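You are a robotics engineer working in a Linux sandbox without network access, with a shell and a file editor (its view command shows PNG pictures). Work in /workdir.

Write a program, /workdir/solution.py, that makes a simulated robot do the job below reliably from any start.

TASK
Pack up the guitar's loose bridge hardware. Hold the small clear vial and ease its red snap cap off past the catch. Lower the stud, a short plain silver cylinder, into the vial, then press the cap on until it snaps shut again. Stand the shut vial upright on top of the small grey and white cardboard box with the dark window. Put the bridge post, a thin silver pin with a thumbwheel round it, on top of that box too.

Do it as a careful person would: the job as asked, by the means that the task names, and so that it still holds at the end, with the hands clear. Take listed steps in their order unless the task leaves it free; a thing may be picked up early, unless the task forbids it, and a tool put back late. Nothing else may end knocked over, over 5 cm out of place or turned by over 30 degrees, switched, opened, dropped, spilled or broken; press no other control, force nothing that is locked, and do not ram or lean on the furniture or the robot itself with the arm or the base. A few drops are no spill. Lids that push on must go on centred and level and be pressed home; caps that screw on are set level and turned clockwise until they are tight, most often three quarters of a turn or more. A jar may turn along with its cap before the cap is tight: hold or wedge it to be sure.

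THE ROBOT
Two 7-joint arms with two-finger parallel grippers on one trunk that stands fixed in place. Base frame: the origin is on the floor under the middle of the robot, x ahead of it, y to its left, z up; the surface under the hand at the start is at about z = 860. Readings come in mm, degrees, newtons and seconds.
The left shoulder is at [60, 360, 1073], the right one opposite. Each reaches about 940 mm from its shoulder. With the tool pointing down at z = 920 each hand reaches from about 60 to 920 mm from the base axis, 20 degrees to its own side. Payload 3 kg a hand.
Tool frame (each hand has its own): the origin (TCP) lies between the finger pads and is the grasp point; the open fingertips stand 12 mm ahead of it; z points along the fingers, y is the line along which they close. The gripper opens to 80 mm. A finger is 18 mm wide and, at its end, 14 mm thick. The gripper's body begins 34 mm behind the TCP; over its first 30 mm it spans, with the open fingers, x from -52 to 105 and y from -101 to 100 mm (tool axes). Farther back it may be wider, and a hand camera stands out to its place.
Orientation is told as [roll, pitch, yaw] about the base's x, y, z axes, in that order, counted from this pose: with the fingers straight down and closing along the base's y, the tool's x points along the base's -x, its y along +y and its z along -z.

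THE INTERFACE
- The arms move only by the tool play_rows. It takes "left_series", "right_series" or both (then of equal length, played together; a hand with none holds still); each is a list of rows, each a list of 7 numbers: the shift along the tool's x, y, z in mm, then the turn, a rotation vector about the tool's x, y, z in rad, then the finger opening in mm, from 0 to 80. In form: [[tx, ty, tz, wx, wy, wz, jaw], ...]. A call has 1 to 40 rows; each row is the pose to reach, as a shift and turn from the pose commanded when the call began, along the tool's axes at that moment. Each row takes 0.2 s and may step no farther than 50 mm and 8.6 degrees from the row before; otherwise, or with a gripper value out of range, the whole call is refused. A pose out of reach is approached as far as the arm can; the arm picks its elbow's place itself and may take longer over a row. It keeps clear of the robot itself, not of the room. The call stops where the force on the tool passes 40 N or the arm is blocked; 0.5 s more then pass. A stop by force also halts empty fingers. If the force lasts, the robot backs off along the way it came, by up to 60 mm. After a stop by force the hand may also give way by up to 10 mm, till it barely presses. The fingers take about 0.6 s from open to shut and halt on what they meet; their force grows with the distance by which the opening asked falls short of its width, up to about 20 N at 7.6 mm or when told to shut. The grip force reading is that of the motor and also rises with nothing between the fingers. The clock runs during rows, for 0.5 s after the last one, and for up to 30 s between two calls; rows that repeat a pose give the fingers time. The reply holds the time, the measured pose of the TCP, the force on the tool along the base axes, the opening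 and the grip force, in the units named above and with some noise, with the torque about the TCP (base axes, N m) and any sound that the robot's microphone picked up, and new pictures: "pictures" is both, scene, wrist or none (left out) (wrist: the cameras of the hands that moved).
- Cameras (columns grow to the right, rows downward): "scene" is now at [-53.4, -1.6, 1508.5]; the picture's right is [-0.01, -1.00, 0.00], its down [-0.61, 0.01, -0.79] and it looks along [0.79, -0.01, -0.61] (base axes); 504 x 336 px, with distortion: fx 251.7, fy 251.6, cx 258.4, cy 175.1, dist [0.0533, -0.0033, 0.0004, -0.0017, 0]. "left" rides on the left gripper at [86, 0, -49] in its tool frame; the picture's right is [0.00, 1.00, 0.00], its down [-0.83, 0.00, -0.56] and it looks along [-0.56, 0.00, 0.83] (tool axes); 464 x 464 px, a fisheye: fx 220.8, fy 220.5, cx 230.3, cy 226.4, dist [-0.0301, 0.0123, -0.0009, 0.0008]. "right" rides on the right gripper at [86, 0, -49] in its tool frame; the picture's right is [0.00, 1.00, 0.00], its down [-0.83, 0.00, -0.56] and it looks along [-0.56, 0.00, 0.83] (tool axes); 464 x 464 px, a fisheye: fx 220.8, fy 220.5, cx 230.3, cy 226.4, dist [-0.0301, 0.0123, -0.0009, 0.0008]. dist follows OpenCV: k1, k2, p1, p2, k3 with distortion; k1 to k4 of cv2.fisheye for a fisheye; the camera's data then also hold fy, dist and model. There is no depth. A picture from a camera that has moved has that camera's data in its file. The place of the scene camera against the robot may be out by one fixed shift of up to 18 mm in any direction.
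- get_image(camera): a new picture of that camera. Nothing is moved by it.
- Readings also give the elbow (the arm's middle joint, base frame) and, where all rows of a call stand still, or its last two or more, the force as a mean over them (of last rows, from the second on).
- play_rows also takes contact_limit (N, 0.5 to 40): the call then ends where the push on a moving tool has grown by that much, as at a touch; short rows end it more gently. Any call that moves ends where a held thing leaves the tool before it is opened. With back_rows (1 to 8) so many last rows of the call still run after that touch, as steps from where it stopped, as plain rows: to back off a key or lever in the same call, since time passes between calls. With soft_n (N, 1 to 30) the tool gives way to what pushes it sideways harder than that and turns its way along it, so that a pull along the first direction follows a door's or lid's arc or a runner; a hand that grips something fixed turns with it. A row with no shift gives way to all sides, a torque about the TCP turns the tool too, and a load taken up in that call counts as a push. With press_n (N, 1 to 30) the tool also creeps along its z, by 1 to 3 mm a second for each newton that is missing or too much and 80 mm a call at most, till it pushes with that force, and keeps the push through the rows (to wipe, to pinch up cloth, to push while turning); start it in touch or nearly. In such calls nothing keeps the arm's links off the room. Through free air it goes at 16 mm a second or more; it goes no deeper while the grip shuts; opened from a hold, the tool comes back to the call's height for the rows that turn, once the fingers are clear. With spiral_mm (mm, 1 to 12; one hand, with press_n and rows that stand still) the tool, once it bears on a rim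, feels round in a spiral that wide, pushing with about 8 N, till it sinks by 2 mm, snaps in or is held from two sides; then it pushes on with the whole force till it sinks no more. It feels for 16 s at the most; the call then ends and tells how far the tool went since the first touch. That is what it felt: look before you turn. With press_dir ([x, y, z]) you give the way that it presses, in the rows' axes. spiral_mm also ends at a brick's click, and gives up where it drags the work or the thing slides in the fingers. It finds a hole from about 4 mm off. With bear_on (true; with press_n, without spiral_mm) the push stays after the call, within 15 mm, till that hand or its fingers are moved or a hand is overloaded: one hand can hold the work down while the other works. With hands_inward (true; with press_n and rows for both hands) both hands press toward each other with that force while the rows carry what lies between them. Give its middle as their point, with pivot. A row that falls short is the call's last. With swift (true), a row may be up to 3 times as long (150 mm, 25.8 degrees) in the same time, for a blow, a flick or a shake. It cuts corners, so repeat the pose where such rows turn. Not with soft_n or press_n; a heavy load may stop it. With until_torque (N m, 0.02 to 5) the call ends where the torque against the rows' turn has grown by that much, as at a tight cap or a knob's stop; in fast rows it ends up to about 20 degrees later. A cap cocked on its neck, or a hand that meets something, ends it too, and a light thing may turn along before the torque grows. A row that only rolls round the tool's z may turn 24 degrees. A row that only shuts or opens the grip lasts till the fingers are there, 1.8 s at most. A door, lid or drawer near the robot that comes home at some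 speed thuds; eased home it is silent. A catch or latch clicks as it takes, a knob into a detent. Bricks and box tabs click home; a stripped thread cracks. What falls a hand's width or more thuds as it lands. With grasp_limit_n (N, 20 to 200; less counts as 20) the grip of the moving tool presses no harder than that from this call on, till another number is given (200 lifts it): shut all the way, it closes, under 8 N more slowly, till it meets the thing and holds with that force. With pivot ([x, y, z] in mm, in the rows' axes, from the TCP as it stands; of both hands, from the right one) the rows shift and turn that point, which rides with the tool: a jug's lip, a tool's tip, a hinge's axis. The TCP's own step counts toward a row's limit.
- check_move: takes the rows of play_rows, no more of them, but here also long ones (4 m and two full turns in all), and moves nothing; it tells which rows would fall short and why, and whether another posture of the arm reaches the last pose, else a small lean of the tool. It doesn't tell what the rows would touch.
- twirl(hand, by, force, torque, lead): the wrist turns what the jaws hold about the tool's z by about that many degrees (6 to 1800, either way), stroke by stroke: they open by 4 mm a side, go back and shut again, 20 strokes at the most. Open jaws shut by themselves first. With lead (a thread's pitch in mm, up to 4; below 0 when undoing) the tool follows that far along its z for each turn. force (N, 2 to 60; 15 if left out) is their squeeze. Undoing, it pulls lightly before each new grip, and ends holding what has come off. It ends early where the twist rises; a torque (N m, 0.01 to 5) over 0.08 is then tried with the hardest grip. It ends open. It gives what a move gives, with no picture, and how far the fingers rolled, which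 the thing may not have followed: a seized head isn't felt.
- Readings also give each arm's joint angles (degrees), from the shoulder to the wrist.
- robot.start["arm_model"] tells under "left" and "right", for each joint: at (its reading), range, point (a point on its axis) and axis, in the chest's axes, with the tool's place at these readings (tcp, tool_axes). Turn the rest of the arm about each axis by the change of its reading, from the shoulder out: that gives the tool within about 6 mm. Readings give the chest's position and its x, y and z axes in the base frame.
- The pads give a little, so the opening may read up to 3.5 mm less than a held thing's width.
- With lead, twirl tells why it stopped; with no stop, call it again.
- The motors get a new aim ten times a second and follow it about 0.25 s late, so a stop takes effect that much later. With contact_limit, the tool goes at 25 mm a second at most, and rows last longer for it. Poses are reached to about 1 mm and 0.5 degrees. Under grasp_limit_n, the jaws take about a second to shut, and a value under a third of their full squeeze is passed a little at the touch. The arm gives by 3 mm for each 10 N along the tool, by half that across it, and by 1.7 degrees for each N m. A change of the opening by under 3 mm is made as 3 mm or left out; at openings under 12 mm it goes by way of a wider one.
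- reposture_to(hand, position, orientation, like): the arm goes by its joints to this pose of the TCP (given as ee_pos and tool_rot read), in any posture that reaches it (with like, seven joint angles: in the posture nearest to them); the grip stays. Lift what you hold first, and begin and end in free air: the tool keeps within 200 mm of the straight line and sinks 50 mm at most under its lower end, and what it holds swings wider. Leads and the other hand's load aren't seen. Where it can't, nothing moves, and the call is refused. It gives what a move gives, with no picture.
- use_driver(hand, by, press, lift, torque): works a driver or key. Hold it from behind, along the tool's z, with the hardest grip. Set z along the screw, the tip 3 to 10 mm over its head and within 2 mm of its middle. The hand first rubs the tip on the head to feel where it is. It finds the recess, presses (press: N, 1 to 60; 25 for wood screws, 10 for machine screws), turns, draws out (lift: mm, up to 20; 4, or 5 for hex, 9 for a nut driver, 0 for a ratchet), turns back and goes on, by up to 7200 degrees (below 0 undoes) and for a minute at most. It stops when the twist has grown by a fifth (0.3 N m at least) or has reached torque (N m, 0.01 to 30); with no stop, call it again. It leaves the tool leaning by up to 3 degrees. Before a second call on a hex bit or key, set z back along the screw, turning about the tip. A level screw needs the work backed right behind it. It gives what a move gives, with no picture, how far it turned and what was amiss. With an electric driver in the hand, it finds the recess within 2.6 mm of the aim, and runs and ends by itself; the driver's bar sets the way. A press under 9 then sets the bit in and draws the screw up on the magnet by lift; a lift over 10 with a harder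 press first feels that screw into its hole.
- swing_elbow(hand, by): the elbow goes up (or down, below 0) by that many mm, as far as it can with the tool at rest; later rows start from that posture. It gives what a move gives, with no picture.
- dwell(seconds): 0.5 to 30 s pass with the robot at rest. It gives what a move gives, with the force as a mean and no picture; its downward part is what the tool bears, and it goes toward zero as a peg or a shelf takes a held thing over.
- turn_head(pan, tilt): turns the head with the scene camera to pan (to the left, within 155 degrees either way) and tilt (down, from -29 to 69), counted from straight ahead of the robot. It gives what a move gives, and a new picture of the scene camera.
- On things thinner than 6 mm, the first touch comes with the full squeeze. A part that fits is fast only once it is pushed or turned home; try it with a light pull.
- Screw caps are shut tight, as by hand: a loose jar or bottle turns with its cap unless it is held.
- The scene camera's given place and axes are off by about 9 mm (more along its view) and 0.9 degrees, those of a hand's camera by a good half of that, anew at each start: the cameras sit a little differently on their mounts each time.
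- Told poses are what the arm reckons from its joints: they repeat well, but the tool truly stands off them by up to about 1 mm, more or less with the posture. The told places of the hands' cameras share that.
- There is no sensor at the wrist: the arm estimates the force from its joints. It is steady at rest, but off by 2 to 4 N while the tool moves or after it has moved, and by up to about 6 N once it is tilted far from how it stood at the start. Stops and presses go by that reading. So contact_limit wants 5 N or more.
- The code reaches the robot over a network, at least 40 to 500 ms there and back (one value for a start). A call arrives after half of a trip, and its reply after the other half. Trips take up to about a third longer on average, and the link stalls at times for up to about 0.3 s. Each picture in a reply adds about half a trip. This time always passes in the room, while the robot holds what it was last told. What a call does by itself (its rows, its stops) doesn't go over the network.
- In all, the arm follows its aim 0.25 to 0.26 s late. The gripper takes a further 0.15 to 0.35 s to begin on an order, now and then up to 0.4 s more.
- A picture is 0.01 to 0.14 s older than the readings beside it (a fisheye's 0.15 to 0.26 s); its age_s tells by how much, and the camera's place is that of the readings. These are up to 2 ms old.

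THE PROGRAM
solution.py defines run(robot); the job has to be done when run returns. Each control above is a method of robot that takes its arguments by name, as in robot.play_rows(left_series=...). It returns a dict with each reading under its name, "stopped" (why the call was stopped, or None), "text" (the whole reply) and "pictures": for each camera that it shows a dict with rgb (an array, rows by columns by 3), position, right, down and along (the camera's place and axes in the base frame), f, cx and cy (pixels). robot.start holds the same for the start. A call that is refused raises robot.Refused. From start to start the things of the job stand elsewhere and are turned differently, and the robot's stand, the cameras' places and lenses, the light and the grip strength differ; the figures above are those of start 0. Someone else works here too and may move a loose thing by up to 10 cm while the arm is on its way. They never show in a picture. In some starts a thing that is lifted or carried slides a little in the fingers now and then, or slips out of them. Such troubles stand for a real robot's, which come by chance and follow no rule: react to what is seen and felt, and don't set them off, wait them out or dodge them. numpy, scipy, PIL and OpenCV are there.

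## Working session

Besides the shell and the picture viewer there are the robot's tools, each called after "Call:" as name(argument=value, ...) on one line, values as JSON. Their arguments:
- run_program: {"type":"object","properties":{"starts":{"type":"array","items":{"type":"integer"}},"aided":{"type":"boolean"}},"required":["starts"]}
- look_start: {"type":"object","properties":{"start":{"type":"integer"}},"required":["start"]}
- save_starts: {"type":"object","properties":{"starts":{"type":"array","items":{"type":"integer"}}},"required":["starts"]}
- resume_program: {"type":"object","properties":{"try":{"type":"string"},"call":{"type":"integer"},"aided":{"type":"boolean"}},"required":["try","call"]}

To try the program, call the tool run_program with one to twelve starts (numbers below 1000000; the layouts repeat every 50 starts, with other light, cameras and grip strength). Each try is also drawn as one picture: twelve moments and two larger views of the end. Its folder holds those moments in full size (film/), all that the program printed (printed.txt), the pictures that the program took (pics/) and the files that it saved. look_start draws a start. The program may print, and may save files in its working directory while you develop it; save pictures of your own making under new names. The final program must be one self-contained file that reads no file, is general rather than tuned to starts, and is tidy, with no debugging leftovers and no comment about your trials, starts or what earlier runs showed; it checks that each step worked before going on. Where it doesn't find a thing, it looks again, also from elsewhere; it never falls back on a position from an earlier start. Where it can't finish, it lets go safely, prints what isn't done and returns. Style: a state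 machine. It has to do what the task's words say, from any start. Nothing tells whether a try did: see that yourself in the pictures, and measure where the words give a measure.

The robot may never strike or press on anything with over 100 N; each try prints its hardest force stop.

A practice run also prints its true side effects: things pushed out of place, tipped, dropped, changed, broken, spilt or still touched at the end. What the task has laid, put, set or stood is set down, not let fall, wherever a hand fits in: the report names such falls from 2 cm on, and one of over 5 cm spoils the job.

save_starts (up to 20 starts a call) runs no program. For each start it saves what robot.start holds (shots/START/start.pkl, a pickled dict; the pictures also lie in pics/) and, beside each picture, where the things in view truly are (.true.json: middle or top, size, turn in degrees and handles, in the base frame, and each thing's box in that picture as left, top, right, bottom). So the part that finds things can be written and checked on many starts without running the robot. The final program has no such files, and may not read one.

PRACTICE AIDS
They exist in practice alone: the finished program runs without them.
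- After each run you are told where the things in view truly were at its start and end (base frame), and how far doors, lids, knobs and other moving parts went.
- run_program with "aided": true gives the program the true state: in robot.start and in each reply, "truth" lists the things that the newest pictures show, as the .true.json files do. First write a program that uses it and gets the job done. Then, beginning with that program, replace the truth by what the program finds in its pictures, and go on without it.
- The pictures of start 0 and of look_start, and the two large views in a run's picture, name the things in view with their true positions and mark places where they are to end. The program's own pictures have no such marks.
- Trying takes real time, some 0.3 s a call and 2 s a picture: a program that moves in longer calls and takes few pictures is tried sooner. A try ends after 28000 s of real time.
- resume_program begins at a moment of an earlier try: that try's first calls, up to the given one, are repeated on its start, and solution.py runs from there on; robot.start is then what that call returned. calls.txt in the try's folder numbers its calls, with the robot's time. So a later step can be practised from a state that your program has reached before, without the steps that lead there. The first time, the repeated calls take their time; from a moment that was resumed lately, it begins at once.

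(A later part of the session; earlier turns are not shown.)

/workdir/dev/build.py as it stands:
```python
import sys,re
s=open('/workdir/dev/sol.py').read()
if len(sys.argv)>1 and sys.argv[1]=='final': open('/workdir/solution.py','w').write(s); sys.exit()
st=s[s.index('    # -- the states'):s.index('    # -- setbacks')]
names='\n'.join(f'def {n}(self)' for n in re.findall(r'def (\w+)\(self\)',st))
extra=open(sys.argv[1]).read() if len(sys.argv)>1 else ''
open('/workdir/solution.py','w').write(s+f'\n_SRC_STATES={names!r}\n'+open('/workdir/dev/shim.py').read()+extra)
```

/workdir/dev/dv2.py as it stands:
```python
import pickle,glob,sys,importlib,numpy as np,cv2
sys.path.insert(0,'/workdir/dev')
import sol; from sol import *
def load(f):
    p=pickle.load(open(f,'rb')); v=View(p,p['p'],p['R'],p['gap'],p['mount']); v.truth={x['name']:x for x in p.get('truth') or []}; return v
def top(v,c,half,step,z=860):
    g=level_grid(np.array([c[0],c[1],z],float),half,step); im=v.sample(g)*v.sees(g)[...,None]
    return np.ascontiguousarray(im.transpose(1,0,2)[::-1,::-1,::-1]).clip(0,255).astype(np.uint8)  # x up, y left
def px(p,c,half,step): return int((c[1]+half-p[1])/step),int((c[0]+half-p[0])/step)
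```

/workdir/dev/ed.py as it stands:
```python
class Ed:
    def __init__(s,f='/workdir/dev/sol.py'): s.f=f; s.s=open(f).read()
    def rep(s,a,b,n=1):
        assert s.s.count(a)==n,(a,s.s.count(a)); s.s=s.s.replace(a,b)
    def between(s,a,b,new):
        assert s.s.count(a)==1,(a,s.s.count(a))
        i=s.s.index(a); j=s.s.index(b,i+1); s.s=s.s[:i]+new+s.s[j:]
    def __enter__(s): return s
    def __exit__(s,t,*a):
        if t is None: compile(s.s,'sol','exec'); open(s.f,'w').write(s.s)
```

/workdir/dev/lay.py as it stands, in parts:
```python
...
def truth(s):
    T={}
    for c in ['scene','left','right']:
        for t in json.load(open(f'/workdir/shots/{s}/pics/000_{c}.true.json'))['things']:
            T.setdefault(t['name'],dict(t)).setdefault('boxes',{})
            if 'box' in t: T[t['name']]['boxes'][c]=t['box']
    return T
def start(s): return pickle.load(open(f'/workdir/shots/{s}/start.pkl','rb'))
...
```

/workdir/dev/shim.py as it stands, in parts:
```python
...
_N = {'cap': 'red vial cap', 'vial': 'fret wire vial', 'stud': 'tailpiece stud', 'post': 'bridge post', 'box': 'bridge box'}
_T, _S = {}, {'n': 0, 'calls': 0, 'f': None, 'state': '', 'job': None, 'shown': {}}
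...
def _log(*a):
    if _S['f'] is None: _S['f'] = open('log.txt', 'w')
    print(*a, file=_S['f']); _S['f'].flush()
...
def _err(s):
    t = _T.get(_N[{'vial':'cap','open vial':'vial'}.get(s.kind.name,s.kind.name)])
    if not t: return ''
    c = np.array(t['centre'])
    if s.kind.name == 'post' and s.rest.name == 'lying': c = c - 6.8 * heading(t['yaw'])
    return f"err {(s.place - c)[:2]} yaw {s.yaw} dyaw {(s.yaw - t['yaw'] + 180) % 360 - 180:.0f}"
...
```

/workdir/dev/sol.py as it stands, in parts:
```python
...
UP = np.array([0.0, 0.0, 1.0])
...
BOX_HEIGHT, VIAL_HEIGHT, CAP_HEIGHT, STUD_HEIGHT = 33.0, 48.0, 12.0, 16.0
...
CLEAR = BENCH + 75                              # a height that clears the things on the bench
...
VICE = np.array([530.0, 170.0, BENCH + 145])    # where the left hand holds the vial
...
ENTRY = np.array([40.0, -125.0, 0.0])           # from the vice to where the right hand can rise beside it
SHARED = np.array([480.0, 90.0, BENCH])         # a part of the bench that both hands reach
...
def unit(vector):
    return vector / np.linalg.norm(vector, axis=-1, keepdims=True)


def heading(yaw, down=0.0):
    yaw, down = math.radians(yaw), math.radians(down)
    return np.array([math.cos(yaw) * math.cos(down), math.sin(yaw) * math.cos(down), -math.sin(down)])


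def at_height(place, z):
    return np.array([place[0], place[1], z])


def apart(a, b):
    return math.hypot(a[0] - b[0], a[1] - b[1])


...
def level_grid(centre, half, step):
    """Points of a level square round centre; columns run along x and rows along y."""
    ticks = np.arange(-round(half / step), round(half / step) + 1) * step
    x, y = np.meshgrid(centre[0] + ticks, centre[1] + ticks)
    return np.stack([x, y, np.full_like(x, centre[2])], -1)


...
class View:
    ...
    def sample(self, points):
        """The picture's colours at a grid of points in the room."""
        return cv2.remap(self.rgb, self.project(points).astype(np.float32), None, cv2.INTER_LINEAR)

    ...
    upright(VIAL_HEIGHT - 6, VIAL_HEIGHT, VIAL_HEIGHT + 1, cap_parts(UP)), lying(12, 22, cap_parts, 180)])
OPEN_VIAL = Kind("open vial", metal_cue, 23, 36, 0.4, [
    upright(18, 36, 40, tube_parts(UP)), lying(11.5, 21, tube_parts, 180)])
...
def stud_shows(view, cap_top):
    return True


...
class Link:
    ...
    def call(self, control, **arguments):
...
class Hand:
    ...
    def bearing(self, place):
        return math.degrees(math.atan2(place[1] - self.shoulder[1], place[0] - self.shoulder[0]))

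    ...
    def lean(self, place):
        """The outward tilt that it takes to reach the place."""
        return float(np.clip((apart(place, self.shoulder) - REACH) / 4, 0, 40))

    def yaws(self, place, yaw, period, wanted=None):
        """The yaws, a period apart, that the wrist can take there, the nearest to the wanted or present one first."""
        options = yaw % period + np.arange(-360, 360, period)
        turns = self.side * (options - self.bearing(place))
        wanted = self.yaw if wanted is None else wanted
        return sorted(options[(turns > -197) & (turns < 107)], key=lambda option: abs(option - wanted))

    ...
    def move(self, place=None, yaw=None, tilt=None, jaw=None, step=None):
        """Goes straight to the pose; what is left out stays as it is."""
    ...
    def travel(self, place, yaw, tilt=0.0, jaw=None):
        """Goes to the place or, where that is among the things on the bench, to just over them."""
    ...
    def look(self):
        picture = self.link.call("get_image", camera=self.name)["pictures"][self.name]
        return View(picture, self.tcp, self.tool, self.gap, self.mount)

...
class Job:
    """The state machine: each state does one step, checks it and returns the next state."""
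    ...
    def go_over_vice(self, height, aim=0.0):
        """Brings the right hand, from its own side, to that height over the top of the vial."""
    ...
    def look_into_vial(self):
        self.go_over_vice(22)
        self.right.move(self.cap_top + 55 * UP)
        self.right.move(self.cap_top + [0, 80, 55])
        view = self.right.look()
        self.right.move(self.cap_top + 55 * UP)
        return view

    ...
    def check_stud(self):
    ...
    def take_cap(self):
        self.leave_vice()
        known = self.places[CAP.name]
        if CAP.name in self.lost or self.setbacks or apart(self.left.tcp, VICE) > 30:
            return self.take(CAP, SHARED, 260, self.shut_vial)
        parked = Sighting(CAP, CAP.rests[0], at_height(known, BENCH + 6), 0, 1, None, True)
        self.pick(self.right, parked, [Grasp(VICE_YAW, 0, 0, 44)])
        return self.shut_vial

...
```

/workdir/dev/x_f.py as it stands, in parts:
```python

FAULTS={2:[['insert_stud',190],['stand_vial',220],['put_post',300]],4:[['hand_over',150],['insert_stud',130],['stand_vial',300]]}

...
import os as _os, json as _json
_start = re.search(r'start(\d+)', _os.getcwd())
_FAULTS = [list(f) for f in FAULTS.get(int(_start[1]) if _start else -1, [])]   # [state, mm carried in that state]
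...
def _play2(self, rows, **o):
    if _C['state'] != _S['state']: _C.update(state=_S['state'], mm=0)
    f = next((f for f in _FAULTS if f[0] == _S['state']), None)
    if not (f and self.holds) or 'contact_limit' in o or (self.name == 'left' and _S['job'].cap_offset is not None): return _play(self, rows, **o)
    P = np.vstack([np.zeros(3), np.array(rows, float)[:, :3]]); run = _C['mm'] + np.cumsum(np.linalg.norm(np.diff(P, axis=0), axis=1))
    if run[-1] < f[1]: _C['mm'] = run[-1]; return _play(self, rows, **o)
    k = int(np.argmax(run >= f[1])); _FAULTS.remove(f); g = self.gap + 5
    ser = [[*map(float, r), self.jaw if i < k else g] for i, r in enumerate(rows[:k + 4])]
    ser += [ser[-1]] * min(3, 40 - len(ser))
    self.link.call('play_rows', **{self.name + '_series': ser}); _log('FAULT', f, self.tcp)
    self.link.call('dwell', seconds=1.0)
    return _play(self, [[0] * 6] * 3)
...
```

View /workdir/dev/m.png

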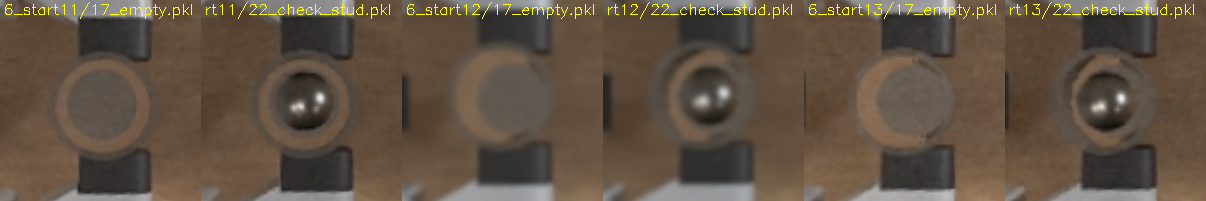

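```bash
cd /workdir/dev; python3 - <<'EOF'
from ed import Ed
with Ed() as e:
    e.between('def stud_shows','def locate_box','''def stud_shows(view, cap_top):
    """Whether the stud's highlights and shades, rather than an even grey, show down in the open vial."""
    centre = cap_top - (VIAL_HEIGHT - STUD_HEIGHT) * UP
    grid = level_grid(centre, 6, 0.5)
    light = view.sample(grid).mean(-1)[np.linalg.norm(grid - centre, axis=-1) < 6]
    dark, bright = np.percentile(light + 10, [8, 98])
    return bright > 1.6 * dark


''')
    e.between('    def look_into_vial','    def check_shut','''    def look_into_vial(self):
        right, above = self.right, self.cap_top + 55 * UP
        self.go_over_vice(55)
        right.move(above - at_height(right.tool @ right.mount, 0))
        view = right.look()
        right.move(above)
        return view

''')
EOF
python3 - <<'EOF'
from dv2 import *
for d in sorted(glob.glob('/workdir/runs/016_*')):
    for f in sorted(glob.glob(d+'/*_empty.pkl')+glob.glob(d+'/*check_stud.pkl')):
        v=load(f); c=np.array(v.truth['fret wire vial']['centre'])+[0,0,30]
        o=[]
        for dx in ([0,0,0],[2,0,0],[-2,0,0],[0,2,0],[0,-2,0]):
            centre=c+dx-32*UP; g=level_grid(centre,6,.5); l=v.sample(g).mean(-1)[np.linalg.norm(g-centre,axis=-1)<6]; a,b=np.percentile(l+10,[8,98]); o.append(round(b/a,2))
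        print(f[-25:],*o)
EOF
cat > x_drop.py <<'EOF'

# drop test: carries a thing to random points of its usual path, drops it, and lets the program recover it
import os as _os
_seed = int(re.search(r'start(\d+)', _os.getcwd())[1])
class _Done(Exception): pass
def _drive(job, state, until):
    job.setbacks = 0; n = 0; msgs = []
    while state and state.__name__ != until:
        n += 1
        if job.setbacks > 5 or n > 22: return False, msgs
        try: state = state()
        except Setback as e: msgs.append(f'{state.__name__}:{str(e)[:34]}'); job.setbacks += 1; state = job.recover
    return True, msgs
def _drop(job, a, b, u, name):
    r = job.right; z = CLEAR + r.hang
    near, far = sorted(apart(p, r.shoulder) for p in (a, b))
    mid = at_height(r.shoulder, z) + min(far, (near + far) / 2 + 50) * heading(r.bearing((a + b) / 2))
    a, b = at_height(a, z), at_height(b, z)
    p, q, w = (a, mid, 2 * u) if u < 0.5 else (mid, b, 2 * u - 1)
    way = unit(q - p); at = p + (q - p) * w
    r.travel(at - 28 * way, r.yaws(at, _rng.uniform(60, 160), 360)[0], r.lean(at))
    rows = [[*map(float, (way * 14 * k) @ r.tool), 0, 0, 0, r.gap + 5] for k in range(1, 5)]
    job.link.call('play_rows', right_series=rows); job.link.call('dwell', seconds=2.0)
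    job.link.call('play_rows', right_series=[[0, 0, 0, 0, 0, 0, 0]] * 3)
    _log('FAULT', name, r.tcp); return r.tcp
_rng = np.random.default_rng(_seed + PLAN[0])
def run(robot):
    for x in robot.start.get('truth') or []: _T[x['name']] = x
    job = Job(robot); state = job.prepare
    try:
        for name, until in (('vial0', 'hand_over'), ('stud', 'insert_stud'), ('cap', 'shut_vial'), ('vial', 'stand_vial'), ('post', 'put_post')):
            if not any(PLAN[1].get(k) for k in ['vial0', 'stud', 'cap', 'vial', 'post'][['vial0', 'stud', 'cap', 'vial', 'post'].index(name):]): return
            ok, msgs = _drive(job, state, until)
            if not ok: print('FAIL before', name, msgs); return
            if name == 'stud': home = job.right.tcp
            for i in range(PLAN[1].get(name, 0)):
                a, b = {'vial0': (SHARED, VICE), 'stud': (job.box[0] + [49, 52, 0], VICE + ENTRY), 'cap': (SHARED - [0, 60, 0], VICE + ENTRY), 'vial': (VICE, job.box[0]), 'post': (SHARED, job.box[0])}[name]
                at = _drop(job, a, b, _rng.uniform(0.02, 0.98), name); t0, c0 = job.link.readings['t'], _S['calls']
                _S['first'] = None
                ok, msgs = _drive(job, job.recover, until)
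                line = f"{name} {'ok' if ok else 'FAIL'} #{c0} from {at[:2].round()} -> {_S['first']} {job.link.readings['t'] - t0:.0f}s {msgs[:3]}"
                _log('RESULT', line)
                if not ok: print(line); return
            state = getattr(job, until)
    except Exception: _log(_tb.format_exc()); raise
_sc = Job.search_changes
def _sc2(self, kind, at):
    r = _sc(self, kind, at); t = _T.get(_N[{'open vial': 'vial', 'vial': 'cap'}.get(kind.name, kind.name)])
    if _S.get('first') is None and t: _S['first'] = (t['centre'], t['tilt'])
    if r: _log('      found', r.rest.name, r.place, r.yaw, f'{r.score:.2f}', 'sure' if r.sure else 'UNSURE', _err(r))
    return r
Job.search_changes = _sc2
EOF
cat > db.py <<'EOF'
import sys,subprocess
open('/workdir/dev/x_f.py','w').write('\nPLAN='+sys.argv[1]+'\n'+open('/workdir/dev/x_drop.py').read())
subprocess.run(['python3','/workdir/dev/build.py','/workdir/dev/x_f.py'])
EOF
python3 db.py "(0,{'stud':6,'cap':3,'vial':4,'post':4})"
```

```text
/016_start11/17_empty.pkl 1.06 1.06 1.07 1.06 1.06
start11/22_check_stud.pkl 3.65 3.91 4.71 3.18 3.76
/016_start12/17_empty.pkl 1.05 1.07 1.09 1.15 1.03
start12/22_check_stud.pkl 3.88 3.26 3.78 2.83 4.04
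/016_start13/17_empty.pkl 1.08 1.08 1.08 1.16 1.07
start13/22_check_stud.pkl 3.79 3.79 5.1 3.45 3.91
```

Call:
run_program(starts=[14,15,16], aided=true)

```text
start 14: the program ran to its end; ended at 957 s after 567 calls; force stops 0; side effects: fret vial is still touched; picture: runs/017_start14/film.png
truly, at the start (base frame, mm): fret wire vial middle [500.0, 150.0, 878.0], turned -90.0 degrees; tailpiece stud middle [797.0, -160.0, 868.0], turned -90.0 degrees; bridge box middle [748.0, -212.0, 876.0], turned -68.0 degrees; bridge post middle [583.0, 304.0, 867.0], turned 42.0 degrees; unfinished guitar body middle [548.0, -290.0, 899.0], turned -95.0 degrees; red vial cap middle [500.0, 150.0, 902.0], turned -90.0 degrees; maple headstock veneer middle [695.0, 430.0, 861.0], turned -93.0 degrees; body routing template middle [471.0, -188.0, 868.0], turned -90.0 degrees; box flap middle [723.0, -153.0, 877.0], turned to -0.0 degrees (shut 0.0, open 150.0); green pencil middle [609.0, -417.0, 925.0], turned 121.0 degrees; test box level knob middle [752.0, -28.0, 903.0], turned to 0.0 degrees (shut 0.0, open 270.0); pickup test box middle [739.0, -53.0, 880.0], turned -122.0 degrees; cavity cover template middle [645.0, 0.0, 862.0], turned -90.0 degrees; drill chuck key middle [732.0, -300.0, 869.0], turned -180.0 degrees; black humbucker pickup middle [820.0, 270.0, 869.0], turned -69.0 degrees; glue brush middle [800.0, 471.0, 867.0], turned -77.0 degrees
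truly, at the end (base frame, mm): fret wire vial middle [529.0, 499.0, 1007.0], turned 161.0 degrees; tailpiece stud middle [752.0, -49.0, 904.0], turned 14.0 degrees; bridge box middle [748.0, -212.0, 876.0], turned -68.0 degrees; bridge post middle [583.0, 304.0, 867.0], turned 42.0 degrees; test box level knob middle [755.0, -26.0, 903.0], turned to 0.2 degrees (shut 0.0, open 270.0); pickup test box middle [742.0, -50.0, 880.0], turned -122.0 degrees; test box toggle switch middle [707.0, -77.0, 908.0], turned to 32.0 degrees (shut 32.0, open -32.0); vernier caliper middle [666.0, 9.0, 866.0], turned -104.0 degrees; box flap middle [723.0, -153.0, 877.0], turned to -0.0 degrees (shut 0.0, open 150.0); cavity cover template middle [645.0, 1.0, 862.0], turned -90.0 degrees; caliper slider middle [686.0, 63.0, 867.0], slid to 0.0 (shut 0.0, open 110.0); maple headstock veneer middle [695.0, 430.0, 861.0], turned -93.0 degrees; drill chuck key middle [732.0, -300.0, 869.0], turned -180.0 degrees; red vial cap middle [511.0, 43.0, 866.0], turned 156.0 degrees; middle bench drawer middle [553.0, 450.0, 731.0], slid to 0.0 (shut 0.0, open 340.0); long steel ruler middle [922.0, -264.0, 886.0], turned -107.0 degrees
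truly, parts that move: box flap turns from 0 (shut) to 150 (open) degrees: -0 at the start, -0 to -0 on the way, -0 at the end; test box level knob turns from 0 (shut) to 270 (open) degrees: 0 at the start, 0 to 2.1 on the way, 0.2 at the end; caliper slider slides from 0 (shut) to 110 (open) mm: -0 at the start, -0 to -0 on the way, 0 at the end; middle bench drawer slides from 0 (shut) to 340 (open) mm: 0 at the start, 0 to 0 on the way, 0 at the end; test box toggle switch turns from 32 (shut) to -32 (open) degrees: 32 at the start, 32 to 32 on the way, 32 at the end
stud FAIL #270 from [734. -12.] -> ([749.0, -51.0, 904.0], 14) 471s ["bring_round:the fingers didn't get round the s", "bring_round:the fingers didn't get round the s", "bring_round:the fingers didn't get round the s"]

start 15: the program crashed; ended at 477 s after 248 calls; force stops 0; side effects: fret vial is still touched; picture: runs/017_start15/film.png
truly, at the start (base frame, mm): fret wire vial middle [550.0, 100.0, 878.0], turned -90.0 degrees; tailpiece stud middle [847.0, -210.0, 868.0], turned -90.0 degrees; bridge box middle [798.0, -262.0, 876.0], turned -68.0 degrees; bridge post middle [629.0, 139.0, 867.0], turned 158.0 degrees; unfinished guitar body middle [598.0, -340.0, 899.0], turned -95.0 degrees; maple headstock veneer middle [745.0, 380.0, 861.0], turned -93.0 degrees; red vial cap middle [550.0, 100.0, 902.0], turned -90.0 degrees; green pencil middle [659.0, -467.0, 925.0], turned 121.0 degrees; body routing template middle [521.0, -238.0, 868.0], turned -90.0 degrees; black humbucker pickup middle [870.0, 220.0, 869.0], turned -69.0 degrees; glue brush middle [850.0, 421.0, 867.0], turned -77.0 degrees; drill chuck key middle [782.0, -350.0, 869.0], turned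 -180.0 degrees; box flap middle [773.0, -203.0, 877.0], turned to -0.0 degrees (shut 0.0, open 150.0); small yellow screwdriver middle [793.0, -366.0, 866.0], turned 43.0 degrees; caliper slider middle [734.0, 11.0, 867.0], slid to -0.0 (shut 0.0, open 110.0); amber screwdriver middle [814.0, -370.0, 868.0], turned 53.0 degrees
truly, at the end (base frame, mm): fret wire vial middle [530.0, 500.0, 1008.0], turned 168.0 degrees; tailpiece stud middle [516.0, 96.0, 867.0], turned -97.0 degrees; bridge box middle [798.0, -262.0, 876.0], turned -68.0 degrees; bridge post middle [629.0, 139.0, 867.0], turned 158.0 degrees; red vial cap middle [481.0, 31.0, 866.0], turned 169.0 degrees; cavity cover template middle [695.0, -50.0, 862.0], turned -90.0 degrees; caliper slider middle [735.0, 11.0, 867.0], slid to 0.2 (shut 0.0, open 110.0); vernier caliper middle [712.0, -42.0, 866.0], turned -106.0 degrees; maple headstock veneer middle [745.0, 380.0, 861.0], turned -93.0 degrees; middle bench drawer middle [603.0, 400.0, 731.0], slid to 0.0 (shut 0.0, open 340.0); test box level knob middle [801.0, -77.0, 903.0], turned to 0.0 degrees (shut 0.0, open 270.0); pickup test box middle [787.0, -101.0, 880.0], turned -124.0 degrees; slotted rosewood fingerboard middle [725.0, 750.0, 863.0], turned -89.0 degrees; sponge middle [840.0, 610.0, 876.0]; glue brush middle [850.0, 421.0, 867.0], turned -77.0 degrees; body routing template middle [521.0, -238.0, 868.0], turned -90.0 degrees
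truly, parts that move: box flap turns from 0 (shut) to 150 (open) degrees: -0 at the start, -0 to -0 on the way, -0 at the end; caliper slider slides from 0 (shut) to 110 (open) mm: -0 at the start, -0 to 0.7 on the way, 0.2 at the end; middle bench drawer slides from 0 (shut) to 340 (open) mm: 0 at the start, 0 to 0 on the way, 0 at the end; test box level knob turns from 0 (shut) to 270 (open) degrees: 0 at the start, 0 to 0 on the way, 0 at the end; test box toggle switch turns from 32 (shut) to -32 (open) degrees: 32 at the start, 32 to 32 on the way, 32 at the end
Traceback (most recent call last):
  File "solution.py", line 1330, in run
    at = _drop(job, a, b, _rng.uniform(0.02, 0.98), name); t0, c0 = job.link.readings['t'], _S['calls']
  File "solution.py", line 1313, in _drop
    r.travel(at - 28 * way, r.yaws(at, _rng.uniform(60, 160), 360)[0], r.lean(at))
    ~~~~~~~~^^^^^^^^^^^^^^^^^^^^^^^^^^^^^^^^^^^^^^^^^^^^^^^^^^^^^^^^^^^^^^^^^^^^^^
  File "solution.py", line 635, in travel
    self.swing(at_height(place, clear), yaw, tilt)
    ~~~~~~~~~~^^^^^^^^^^^^^^^^^^^^^^^^^^^^^^^^^^^^
  File "solution.py", line 624, in swing
    self.move(at_height(self.shoulder, place[2]) + out, (self.yaw + yaw) / 2)
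    ~~~~~~~~~^^^^^^^^^^^^^^^^^^^^^^^^^^^^^^^^^^^^^^^^^^^^^^^^^^^^^^^^^^^^^^^^
  File "solution.py", line 564, in move
    stopped = self.play(rows)
  File "solution.py", line 545, in play
    raise Setback(f"the {self.holds.name} slipped out of the {self.name} hand")
<run_path>.Setback: the stud slipped out of the right hand

start 16: the program ran to its end; ended at 970 s after 557 calls; force stops 3, the hardest at 40 N; side effects: fret vial is still touched; picture: runs/017_start16/film.png
truly, at the start (base frame, mm): fret wire vial middle [500.0, 100.0, 878.0], turned -90.0 degrees; tailpiece stud middle [797.0, -210.0, 868.0], turned -90.0 degrees; bridge box middle [748.0, -262.0, 876.0], turned -68.0 degrees; bridge post middle [397.0, 292.0, 867.0], turned -147.0 degrees; red vial cap middle [500.0, 100.0, 902.0], turned -90.0 degrees; unfinished guitar body middle [548.0, -340.0, 899.0], turned -95.0 degrees; body routing template middle [470.0, -238.0, 868.0], turned -90.0 degrees; green pencil middle [609.0, -467.0, 925.0], turned 121.0 degrees; maple headstock veneer middle [695.0, 380.0, 861.0], turned -93.0 degrees; box flap middle [723.0, -203.0, 877.0], turned to -0.0 degrees (shut 0.0, open 150.0); caliper slider middle [684.0, 11.0, 867.0], slid to -0.0 (shut 0.0, open 110.0); drill chuck key middle [732.0, -351.0, 869.0], turned -180.0 degrees; cavity cover template middle [645.0, -50.0, 862.0], turned -90.0 degrees; small yellow screwdriver middle [743.0, -367.0, 866.0], turned 43.0 degrees; pickup test box middle [739.0, -103.0, 880.0], turned -122.0 degrees; vernier caliper middle [662.0, -42.0, 866.0], turned -106.0 degrees
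truly, at the end (base frame, mm): fret wire vial middle [530.0, 499.0, 1007.0], turned 164.0 degrees; tailpiece stud middle [530.0, 498.0, 1000.0], turned -146.0 degrees; bridge box middle [748.0, -262.0, 876.0], turned -68.0 degrees; bridge post middle [397.0, 292.0, 867.0], turned -147.0 degrees; red vial cap middle [480.0, 30.0, 866.0], turned 169.0 degrees; caliper slider middle [685.0, 11.0, 867.0], slid to 0.0 (shut 0.0, open 110.0); cavity cover template middle [645.0, -50.0, 862.0], turned -90.0 degrees; vernier caliper middle [662.0, -42.0, 866.0], turned -106.0 degrees; maple headstock veneer middle [695.0, 380.0, 861.0], turned -93.0 degrees; test box level knob middle [752.0, -79.0, 903.0], turned to 0.0 degrees (shut 0.0, open 270.0); pickup test box middle [739.0, -103.0, 880.0], turned -122.0 degrees; middle bench drawer middle [553.0, 400.0, 731.0], slid to 0.0 (shut 0.0, open 340.0); sponge middle [790.0, 610.0, 876.0]; glue brush middle [800.0, 420.0, 867.0], turned -77.0 degrees; black humbucker pickup middle [820.0, 220.0, 869.0], turned -69.0 degrees; slotted rosewood fingerboard middle [675.0, 750.0, 863.0], turned -89.0 degrees
truly, parts that move: box flap turns from 0 (shut) to 150 (open) degrees: -0 at the start, -0 to -0 on the way, -0 at the end; caliper slider slides from 0 (shut) to 110 (open) mm: -0 at the start, -0 to -0 on the way, 0 at the end; middle bench drawer slides from 0 (shut) to 340 (open) mm: 0 at the start, 0 to 0 on the way, 0 at the end; test box level knob turns from 0 (shut) to 270 (open) degrees: 0 at the start, 0 to 0 on the way, 0 at the end; test box toggle switch turns from 32 (shut) to -32 (open) degrees: 32 at the start, 32 to 32 on the way, 32 at the end
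FAIL before cap ['insert_stud:the stud missed the vial', 'check_stud:the right hand fell short of [ 535', 'take_stud:the right hand was stopped: stoppe', 'take_stud:the right hand was stopped: stoppe', "bring_round:the fingers didn't get round the s", "bring_round:the fingers didn't get round the s"]
```

```bash
cd /workdir/dev; cat > lv.sh <<'EOF'
#!/bin/bash
# compact log view: lv.sh log [from-regex]
awk -v pat="${2:-FAULT}" '$0~pat{p=1} p' $1 | grep -E "^(STATE|SETBACK|FAULT|RESULT)|changed |found|straddle|heard|stopped in.*limit at 40" | grep -vE "STATE (recover|take_|bring_round|set_aside)" | sed -E 's/ +/ /g; s/np.float64//g; s/the fingers didn.t get round/NOGRIP/; s/straddle (stud|cap|vial|post)/str/; s/\| stopped in.*limit at 40.*/ F40/; s/stops so far.* N//' | cut -c1-${3:-135}
EOF
chmod +x lv.sh; grep -h RESULT ../runs/017*/log.txt | cut -c1-170; ./lv.sh ../runs/017_start14/log.txt "FAULT stud .73" | head -30; echo; awk '/STATE insert_stud/{p=1} p' ../runs/017_start16/log.txt | head -34 | cut -c1-150
```

```text
RESULT stud ok #84 from [607.  30.] -> ([635.0, 15.0, 872.0], 0) 45s []
RESULT stud ok #113 from [650.  11.] -> ([696.0, -12.0, 872.0], 0) 77s []
RESULT stud ok #159 from [670.   3.] -> ([705.0, -18.0, 872.0], 0) 117s []
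RESULT stud ok #223 from [630.  20.] -> ([673.0, -1.0, 876.0], 0) 71s []
RESULT stud FAIL #270 from [734. -12.] -> ([749.0, -51.0, 904.0], 14) 471s ["bring_round:the fingers didn't get round the s", "bring_round:the fingers didn't get round th
RESULT stud ok #88 from [672.  -6.] -> ([708.0, -23.0, 872.0], 0) 90s ["bring_round:the fingers didn't get round the s"]
RESULT stud ok #142 from [783. -76.] -> ([775.0, -170.0, 868.0], 0) 90s []
RESULT stud ok #193 from [721. -29.] -> ([766.0, -52.0, 872.0], 0) 119s []
RESULT stud ok #87 from [700. -27.] -> ([732.0, -40.0, 870.0], 68) 111s []
RESULT stud ok #158 from [ 778. -148.] -> ([781.0, -198.0, 867.0], 90) 134s []
RESULT stud ok #242 from [681. -17.] -> ([707.0, -35.0, 872.0], 0) 147s ['bring_round:the right hand was stopped: stoppe']
RESULT stud ok #332 from [595.  33.] -> ([631.0, 24.0, 867.0], 90) 110s []
RESULT stud ok #400 from [ 783. -162.] -> ([796.0, -202.0, 868.0], 180) 35s []
RESULT stud ok #430 from [ 769. -121.] -> ([762.0, -160.0, 868.0], 0) 107s []
FAULT stud [734. -11.5 953.7]
 changed [(0.69, [510, 48, 868]), (0.61, [748, -50, 893]), (0.58, [668, -74, 873]), (0.36, [558, 102, 948])]
 found upright [748. -50. 893.] 0 0.12 UNSURE err [-1. 1.] yaw 0 dyaw -15
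 #289 t514 r n6 [747.8 -50.3 923.9] [ 0.1 -0.1 -148. ] F [-0.8 0.9 2. ] gap 32.8 J7 -177.5 cl stopped in row 4 (right hand): the force 
 str upright UNSURE [212.3 0. 0. 33. ] False [747.8 -50.1 925.1]
 #296 t526 r n18 [748.1 -50. 907.7] [-0.2 0.1 77.5] F [ 0.1 -0.3 2.8] gap 32.8 J7 -50.5 cl stopped in row 4 (right hand): the force on 
 str upright UNSURE [77.3 0. 0. 33. ] False [748. -50. 908.9]
 #301 t534 r n5 [748.7 -49.7 923.8] [ 0.1 0. 167.2] F [-0.7 0.6 2.1] gap 32.8 J7 -134.8 cl stopped in row 4 (right hand): the force on 
 str upright UNSURE [167.3 0. 0. 33. ] False [748.3 -49.7 925. ]
 #308 t548 r n6 [748. -49.9 924. ] [ -0.1 -0.1 -57.7] F [ 0.4 -0.1 1.5] gap 33.0 J7 77.2 cl stopped in row 4 (right hand): the force on
 str upright UNSURE [-57.7 0. 0. 33. ] False [747.9 -49.8 925.5]
 #316 t564 r n5 [752.2 -49. 924.1] [ 0. 0.1 -162.7] F [0.3 0.3 1.8] gap 23.9 J7 -162.5 cl stopped in row 4 (right hand): the force on t
 str upright UNSURE [197.3 0. -4. 24. ] False [751.9 -49.2 925.7]
SETBACK NOGRIP the stud
 changed [(0.69, [512, 50, 868]), (0.61, [750, -50, 893]), (0.54, [668, -72, 873]), (0.37, [558, 102, 948])]
 found upright [750. -50. 893.] 0 0.12 UNSURE err [1. 1.] yaw 0 dyaw -15
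 #336 t594 r n18 [750. -49.9 907.7] [ 0. 0. 62.3] F [-1.1 -0.3 2. ] gap 33.3 J7 -34.6 cl stopped in row 4 (right hand): the force on th
 str upright UNSURE [62.2 0. 0. 33. ] False [749.9 -50. 908.8]
 #342 t605 r n5 [746.2 -50.1 923.9] [ 0. 0.3 -177.7] F [ 0.6 -1.5 0.8] gap 24.2 J7 -147.3 cl stopped in row 4 (right hand): the force o
 str upright UNSURE [182.2 0. 4. 24. ] False [745.4 -50.3 925.1]
 #348 t619 r n5 [751.3 -53.7 910.1] [ 0.1 0. -72.4] F [-0.9 0.1 2.6] gap 24.2 J7 91.8 cl stopped in row 5 (right hand): the force on th
 str upright UNSURE [-72.8 0. 4. 24. ] False [750.9 -53.8 911.5]
 #355 t634 r n5 [754. -52.3 923.7] [ -0.2 0. 152.5] F [-0.8 -1.8 1.2] gap 24.2 J7 -119.7 cl stopped in row 4 (right hand): the force on
 str upright UNSURE [152.2 0. -4. 24. ] False [754.1 -51.7 924.8]
 #364 t644 r n6 [747.2 -46.7 924. ] [ 0.1 -0.1 137.1] F [-0.8 0.2 0.9] gap 24.2 J7 -104.4 cl stopped in row 4 (right hand): the force o
 str upright UNSURE [137.2 0. 4. 24. ] False [747.1 -46.9 925.2]
SETBACK NOGRIP the stud
 changed [(0.7, [518, 48, 868]), (0.61, [750, -50, 888]), (0.57, [670, -66, 873]), (0.37, [558, 102, 948])]
 found upright [750. -50. 888.] 0 0.16 UNSURE err [1. 0.] yaw 0 dyaw -15
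 #384 t673 r n6 [749.7 -46.3 910.1] [ 0. -0.2 92.2] F [-1.4 0.2 1.9] gap 23.4 J7 -62.0 cl stopped in row 6 (right hand): the force on t

STATE insert_stud
    #486 t845 r n7 [478.3 112.2 954.2] [  -0.1    0.1 -123.5] F [ 0.4 -1.6 -1.7] gap 12.8 J7 -166.3  stops so far: 1, the hardest at 40 N
    #487 t850 r n22 [570.4  44.8 953.4] [ 0.  0. 90.] F [-1.1 -0.4  1. ] gap 12.8 J7 -41.5  stops so far: 1, the hardest at 40 N
    #488 t853 r n9 [ 569.6   45.9 1062.1] [ 0.   0.4 90.1] F [-1.  -1.6 -1.6] gap 12.8 J7 -44.1  stops so far: 1, the hardest at 40 N
    #489 t858 l n25 [ 529.5  170.2 1004.9] [-162.9  -90.    72.8] F [5.  1.2 0.5] gap 22.8 J7 -131.2  stops so far: 1, the hardest at 40 N
    #490 t861 r n11 [ 530.2  170.8 1061.2] [ 0.   0.4 90.1] F [-0.9 -2.1  1.2] gap 12.8 J7 -32.5  stops so far: 1, the hardest at 40 N
    #491 t862 r n2 [ 530.4  170.6 1051.2] [ 0.   0.3 90. ] F [-0.2 -1.2  2.5] gap 12.8 J7 -32.3 cl stops so far: 1, the hardest at 40 N
    #492 t865 r n13 [ 530.6  170.3 1043.5] [ 0.   0.4 90.1] F [-0.1 -0.7  1.8] gap 13.1 J7 -31.7 cl stops so far: 1, the hardest at 40 N | stopped in 
    #493 t866 r n1 [ 530.6  169.9 1045.6] [ 0.   0.3 90.1] F [-0.4 -0.7 -0.1] gap 13.1 J7 -31.7  stops so far: 1, the hardest at 40 N
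    #494 t867 r n1 [ 529.9  170.  1060. ] [ 0.   0.4 90.1] F [ 0.2 -0.6 -1. ] gap 13.1 J7 -31.9  stops so far: 1, the hardest at 40 N
SETBACK the stud missed the vial
STATE recover
STATE insert_stud
    #495 t868 r n2 [ 530.4  173.  1061. ] [ 0.   0.3 90.1] F [-0.3 -2.2  1.1] gap 13.1 J7 -31.8  stops so far: 1, the hardest at 40 N
    #496 t869 r n2 [ 529.3  174.3 1061. ] [ 0.   0.4 90.1] F [ 0.5 -2.6 -0.4] gap 13.1 J7 -31.7  stops so far: 1, the hardest at 40 N
    #497 t870 r n2 [ 530.3  173.  1060.8] [ 0.   0.4 90.1] F [-1.6 -0.3  1.6] gap 13.1 J7 -31.8  stops so far: 1, the hardest at 40 N
    #498 t871 r n3 [ 529.8  173.  1049.8] [ 0.   0.4 90.1] F [ 0.  -0.7  3.5] gap 13.1 J7 -31.6 cl stops so far: 1, the hardest at 40 N
    #499 t874 r n13 [ 530.2  172.8 1037.5] [ 0.   0.4 90.1] F [ 0.4 -0.5  2.2] gap 13.1 J7 -31.4 cl stops so far: 1, the hardest at 40 N
    #500 t876 r n3 [ 530.2  172.8 1037.5] [ 0.   0.4 90.1] F [ 0.4 -0.5  2.4] gap 22.1 J7 -31.4  stops so far: 1, the hardest at 40 N
STATE check_stud
    #501 t878 r n5 [ 529.4  170.5 1094.4] [ 0.   0.3 90.1] F [-0.8 -2.9 -0.1] gap 22.1 J7 -32.6  stops so far: 1, the hardest at 40 N
    #502 t879 r n2 [ 530.5  170.4 1093.2] [ 0.   0.4 90.1] F [-2.2 -1.8  0.3] gap 22.1 J7 -32.6  stops so far: 1, the hardest at 40 N
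    #503 t880 r n2 [ 529.5  170.3 1093.4] [ 0.   0.4 90.1] F [-0.8 -0.4  1.4] gap 22.1 J7 -32.5  stops so far: 1, the hardest at 40 N
    #504 t881 r n4 [ 534.   244.9 1092.9] [ 0.   0.5 89.6] F [0.7 0.  1. ] gap 22.1 J7 -33.4  right hand out of reach, approached as far as the arm ca
SETBACK the right hand fell short of [ 535.  258. 1094.   90.    0.]
STATE recover
STATE take_stud
    #505 t882 r n2 [ 533.6  245.9 1064.7] [-0.1  0.  89.7] F [ 0.5  1.2 12.5] gap 21.9 J7 -32.4  stops so far: 1, the hardest at 40 N
    #506 t883 r n7 [ 536.4  226.8 1068.2] [-0.3  0.1 89.8] F [ 0.5 -1.9  2.1] gap 22.1 J7 -32.8  stops so far: 2, the hardest at 40 N | stopped in row
SETBACK the right hand was stopped: stopped in row 2 (left hand): the force on the tool passed its limit at 40 N (the readings are from after the stop
STATE recover
STATE take_stud
    #507 t884 r n2 [ 533.2  231.3 1063. ] [-0.1 -0.3 89.9] F [-0.3  1.5 14. ] gap 22.1 J7 -32.6  stops so far: 2, the hardest at 40 N
    #508 t885 r n6 [ 539.4  206.  1065.3] [-0.3 -0.5 89.8] F [-1.2 -2.5  2.9] gap 22.1 J7 -33.6  stops so far: 3, the hardest at 40 N | stopped in row
```

```bash
cd /workdir/dev; awk '/#242 /{p=1} p' ../runs/017_start16/log.txt | grep -A22 -m1 "changed" | sed -E 's/ +/ /g' | cut -c1-150 | grep -v ident; echo; ./lv.sh ../runs/017_start15/log.txt | grep -v "^ #" | head -24
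```

```text
 changed [(0.66, [708, -34, 878]), (0.65, [486, 34, 868]), (0.37, [712, 4, 948]), (0.34, [538, 90, 948])]
 #257 t431 r n10 [638.1 -33.4 963.2] [ 0.2 0. -179.9] F [ 0.4 -1.6 1.9] gap 80.1 J7 -136.0 
 #258 look 54_take_stud right 
 is_alone False
 found upright [708. -34.5 878. ] 0 0.67 UNSURE err [1. 0.5] yaw 0 dyaw 153
STATE bring_round
 #259 t433 r n5 [707.9 -34.7 957.6] [ -0.1 -0.2 154.6] F [-0.9 -1.8 1.7] gap 32.5 J7 -116.0 
 #260 t435 r n9 [708.5 -34.8 915.7] [ -0.2 -0.2 154.6] F [ 0.9 -2.1 2.4] gap 32.5 J7 -115.2 cl 
 #261 t437 r n5 [708.1 -34.6 891.4] [ -0.2 -0.2 154.6] F [-1.7 -0.4 2.5] gap 32.5 J7 -114.8 cl 
 #262 t441 r n17 [708.4 -35.3 876.4] [ -0.1 -0.2 154.6] F [0.2 0. 5. ] gap 32.6 J7 -114.5 cl 
 straddle stud upright UNSURE [154.7 0. 0. 33. ] True [708.4 -35.3 876.4]
 #263 t442 r n3 [708. -35.7 876.5] [ 0.3 -0.1 154.6] F [-1.3 -0.7 0.7] gap 22.4 J7 -114.4 stops so far: 1, the hardest at 40 N | stopped in row 1 (rig
SETBACK the right hand was stopped: stopped in row 1 (right hand): the force on the tool passed its limit at 40 N (the readings are from after the sto
STATE recover
 #264 t444 r n6 [708.1 -36.1 957.4] [ 0.3 -0.2 154.6] F [-1. -0.7 0.2] gap 13.1 J7 -116.1 stops so far: 1, the hardest at 40 N
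STATE take_stud
 #265 t447 r n13 [ 455.8 205.7 1010.8] [ 0.2 0.4 -125.1] F [ 0.2 -1.6 2.3] gap 80.1 J7 -162.2 stops so far: 1, the hardest at 40 N
 #266 look 55_take_stud right stud([579.0, 7.0, 867.0], -161.0, 90)
 #267 t449 r n5 [ 556.6 119.3 1009.5] [ -0.1 -0.2 -135.8] F [ 0.4 -0.1 1.8] gap 80.1 J7 -163.9 stops so far: 1, the hardest at 40 N
 #268 look 56_take_stud right vial([530.0, 499.0, 1008.0], 166.0, 0)
 #269 t450 r n5 [ 638.7 15.5 1009.7] [ 0. -0.1 -146.9] F [-1.4 -0.2 1.2] gap 80.1 J7 -165.0 stops so far: 1, the hardest at 40 N

FAULT stud [672.3 -5.8 953.2]
 changed [(0.68, [710, -22, 883]), (0.64, [484, 36, 868]), (0.38, [708, 12, 948]), (0.37, [536, 92, 948])]
 found upright [710. -23. 883.] 0 0.67 UNSURE err [2. 0.] yaw 0 dyaw 147
 str upright UNSURE [170.4 0. 4. 24. ] True [705.7 -22.1 885.4]
SETBACK NOGRIP the stud
 changed [(0.66, [660, -54, 883]), (0.64, [484, 36, 868]), (0.37, [532, 88, 943]), (0.35, [320, 306, 898])]
 found upright [659.4 -57.1 876. ] 0 0.62 sure err [ 1.4 -0.1] yaw 0 dyaw 148
 str upright sure [-70.2 0. 0. 33. ] True [660.3 -63.6 879. ]
RESULT stud ok #88 from [672. -6.] -> ([708.0, -23.0, 872.0], 0) 90s ["bring_round:NOGRIP the s"]
FAULT stud [783.4 -75.7 954.6]
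 changed [(0.65, [484, 36, 868]), (0.4, [776, -172, 883]), (0.37, [320, 310, 898]), (0.37, [536, 92, 948])]
 found upright [ 776.5 -170. 883. ] 0 0.50 UNSURE err [1.5 0. ] yaw 0 dyaw 56
 str upright UNSURE [-82.1 0. 0. 33. ] True [ 776.8 -170.2 886.3]
 str upright sure [236. 0. 0. 33.] True [479.5 107.8 879. ]
RESULT stud ok #142 from [783. -76.] -> ([775.0, -170.0, 868.0], 0) 90s []
FAULT stud [720.8 -29.1 954.2]
 changed [(0.64, [484, 36, 868]), (0.64, [768, -54, 883]), (0.36, [536, 92, 948]), (0.34, [320, 308, 898])]
 found upright [767.5 -52. 883. ] 0 0.40 UNSURE err [1.5 0. ] yaw 0 dyaw 37
 str upright UNSURE [-73.5 0. 0. 33. ] False [767.6 -52.4 908.4]
 str upright UNSURE [181.5 0. 0. 33. ] False [767.9 -51.9 908.2]
 str upright UNSURE [-43.5 0. 0. 33. ] True [767.6 -51.9 879.4]
 str upright sure [236. 0. 0. 33.] True [477.9 100.8 878.7]
RESULT stud ok #193 from [721. -29.] -> ([766.0, -52.0, 872.0], 0) 119s []
```

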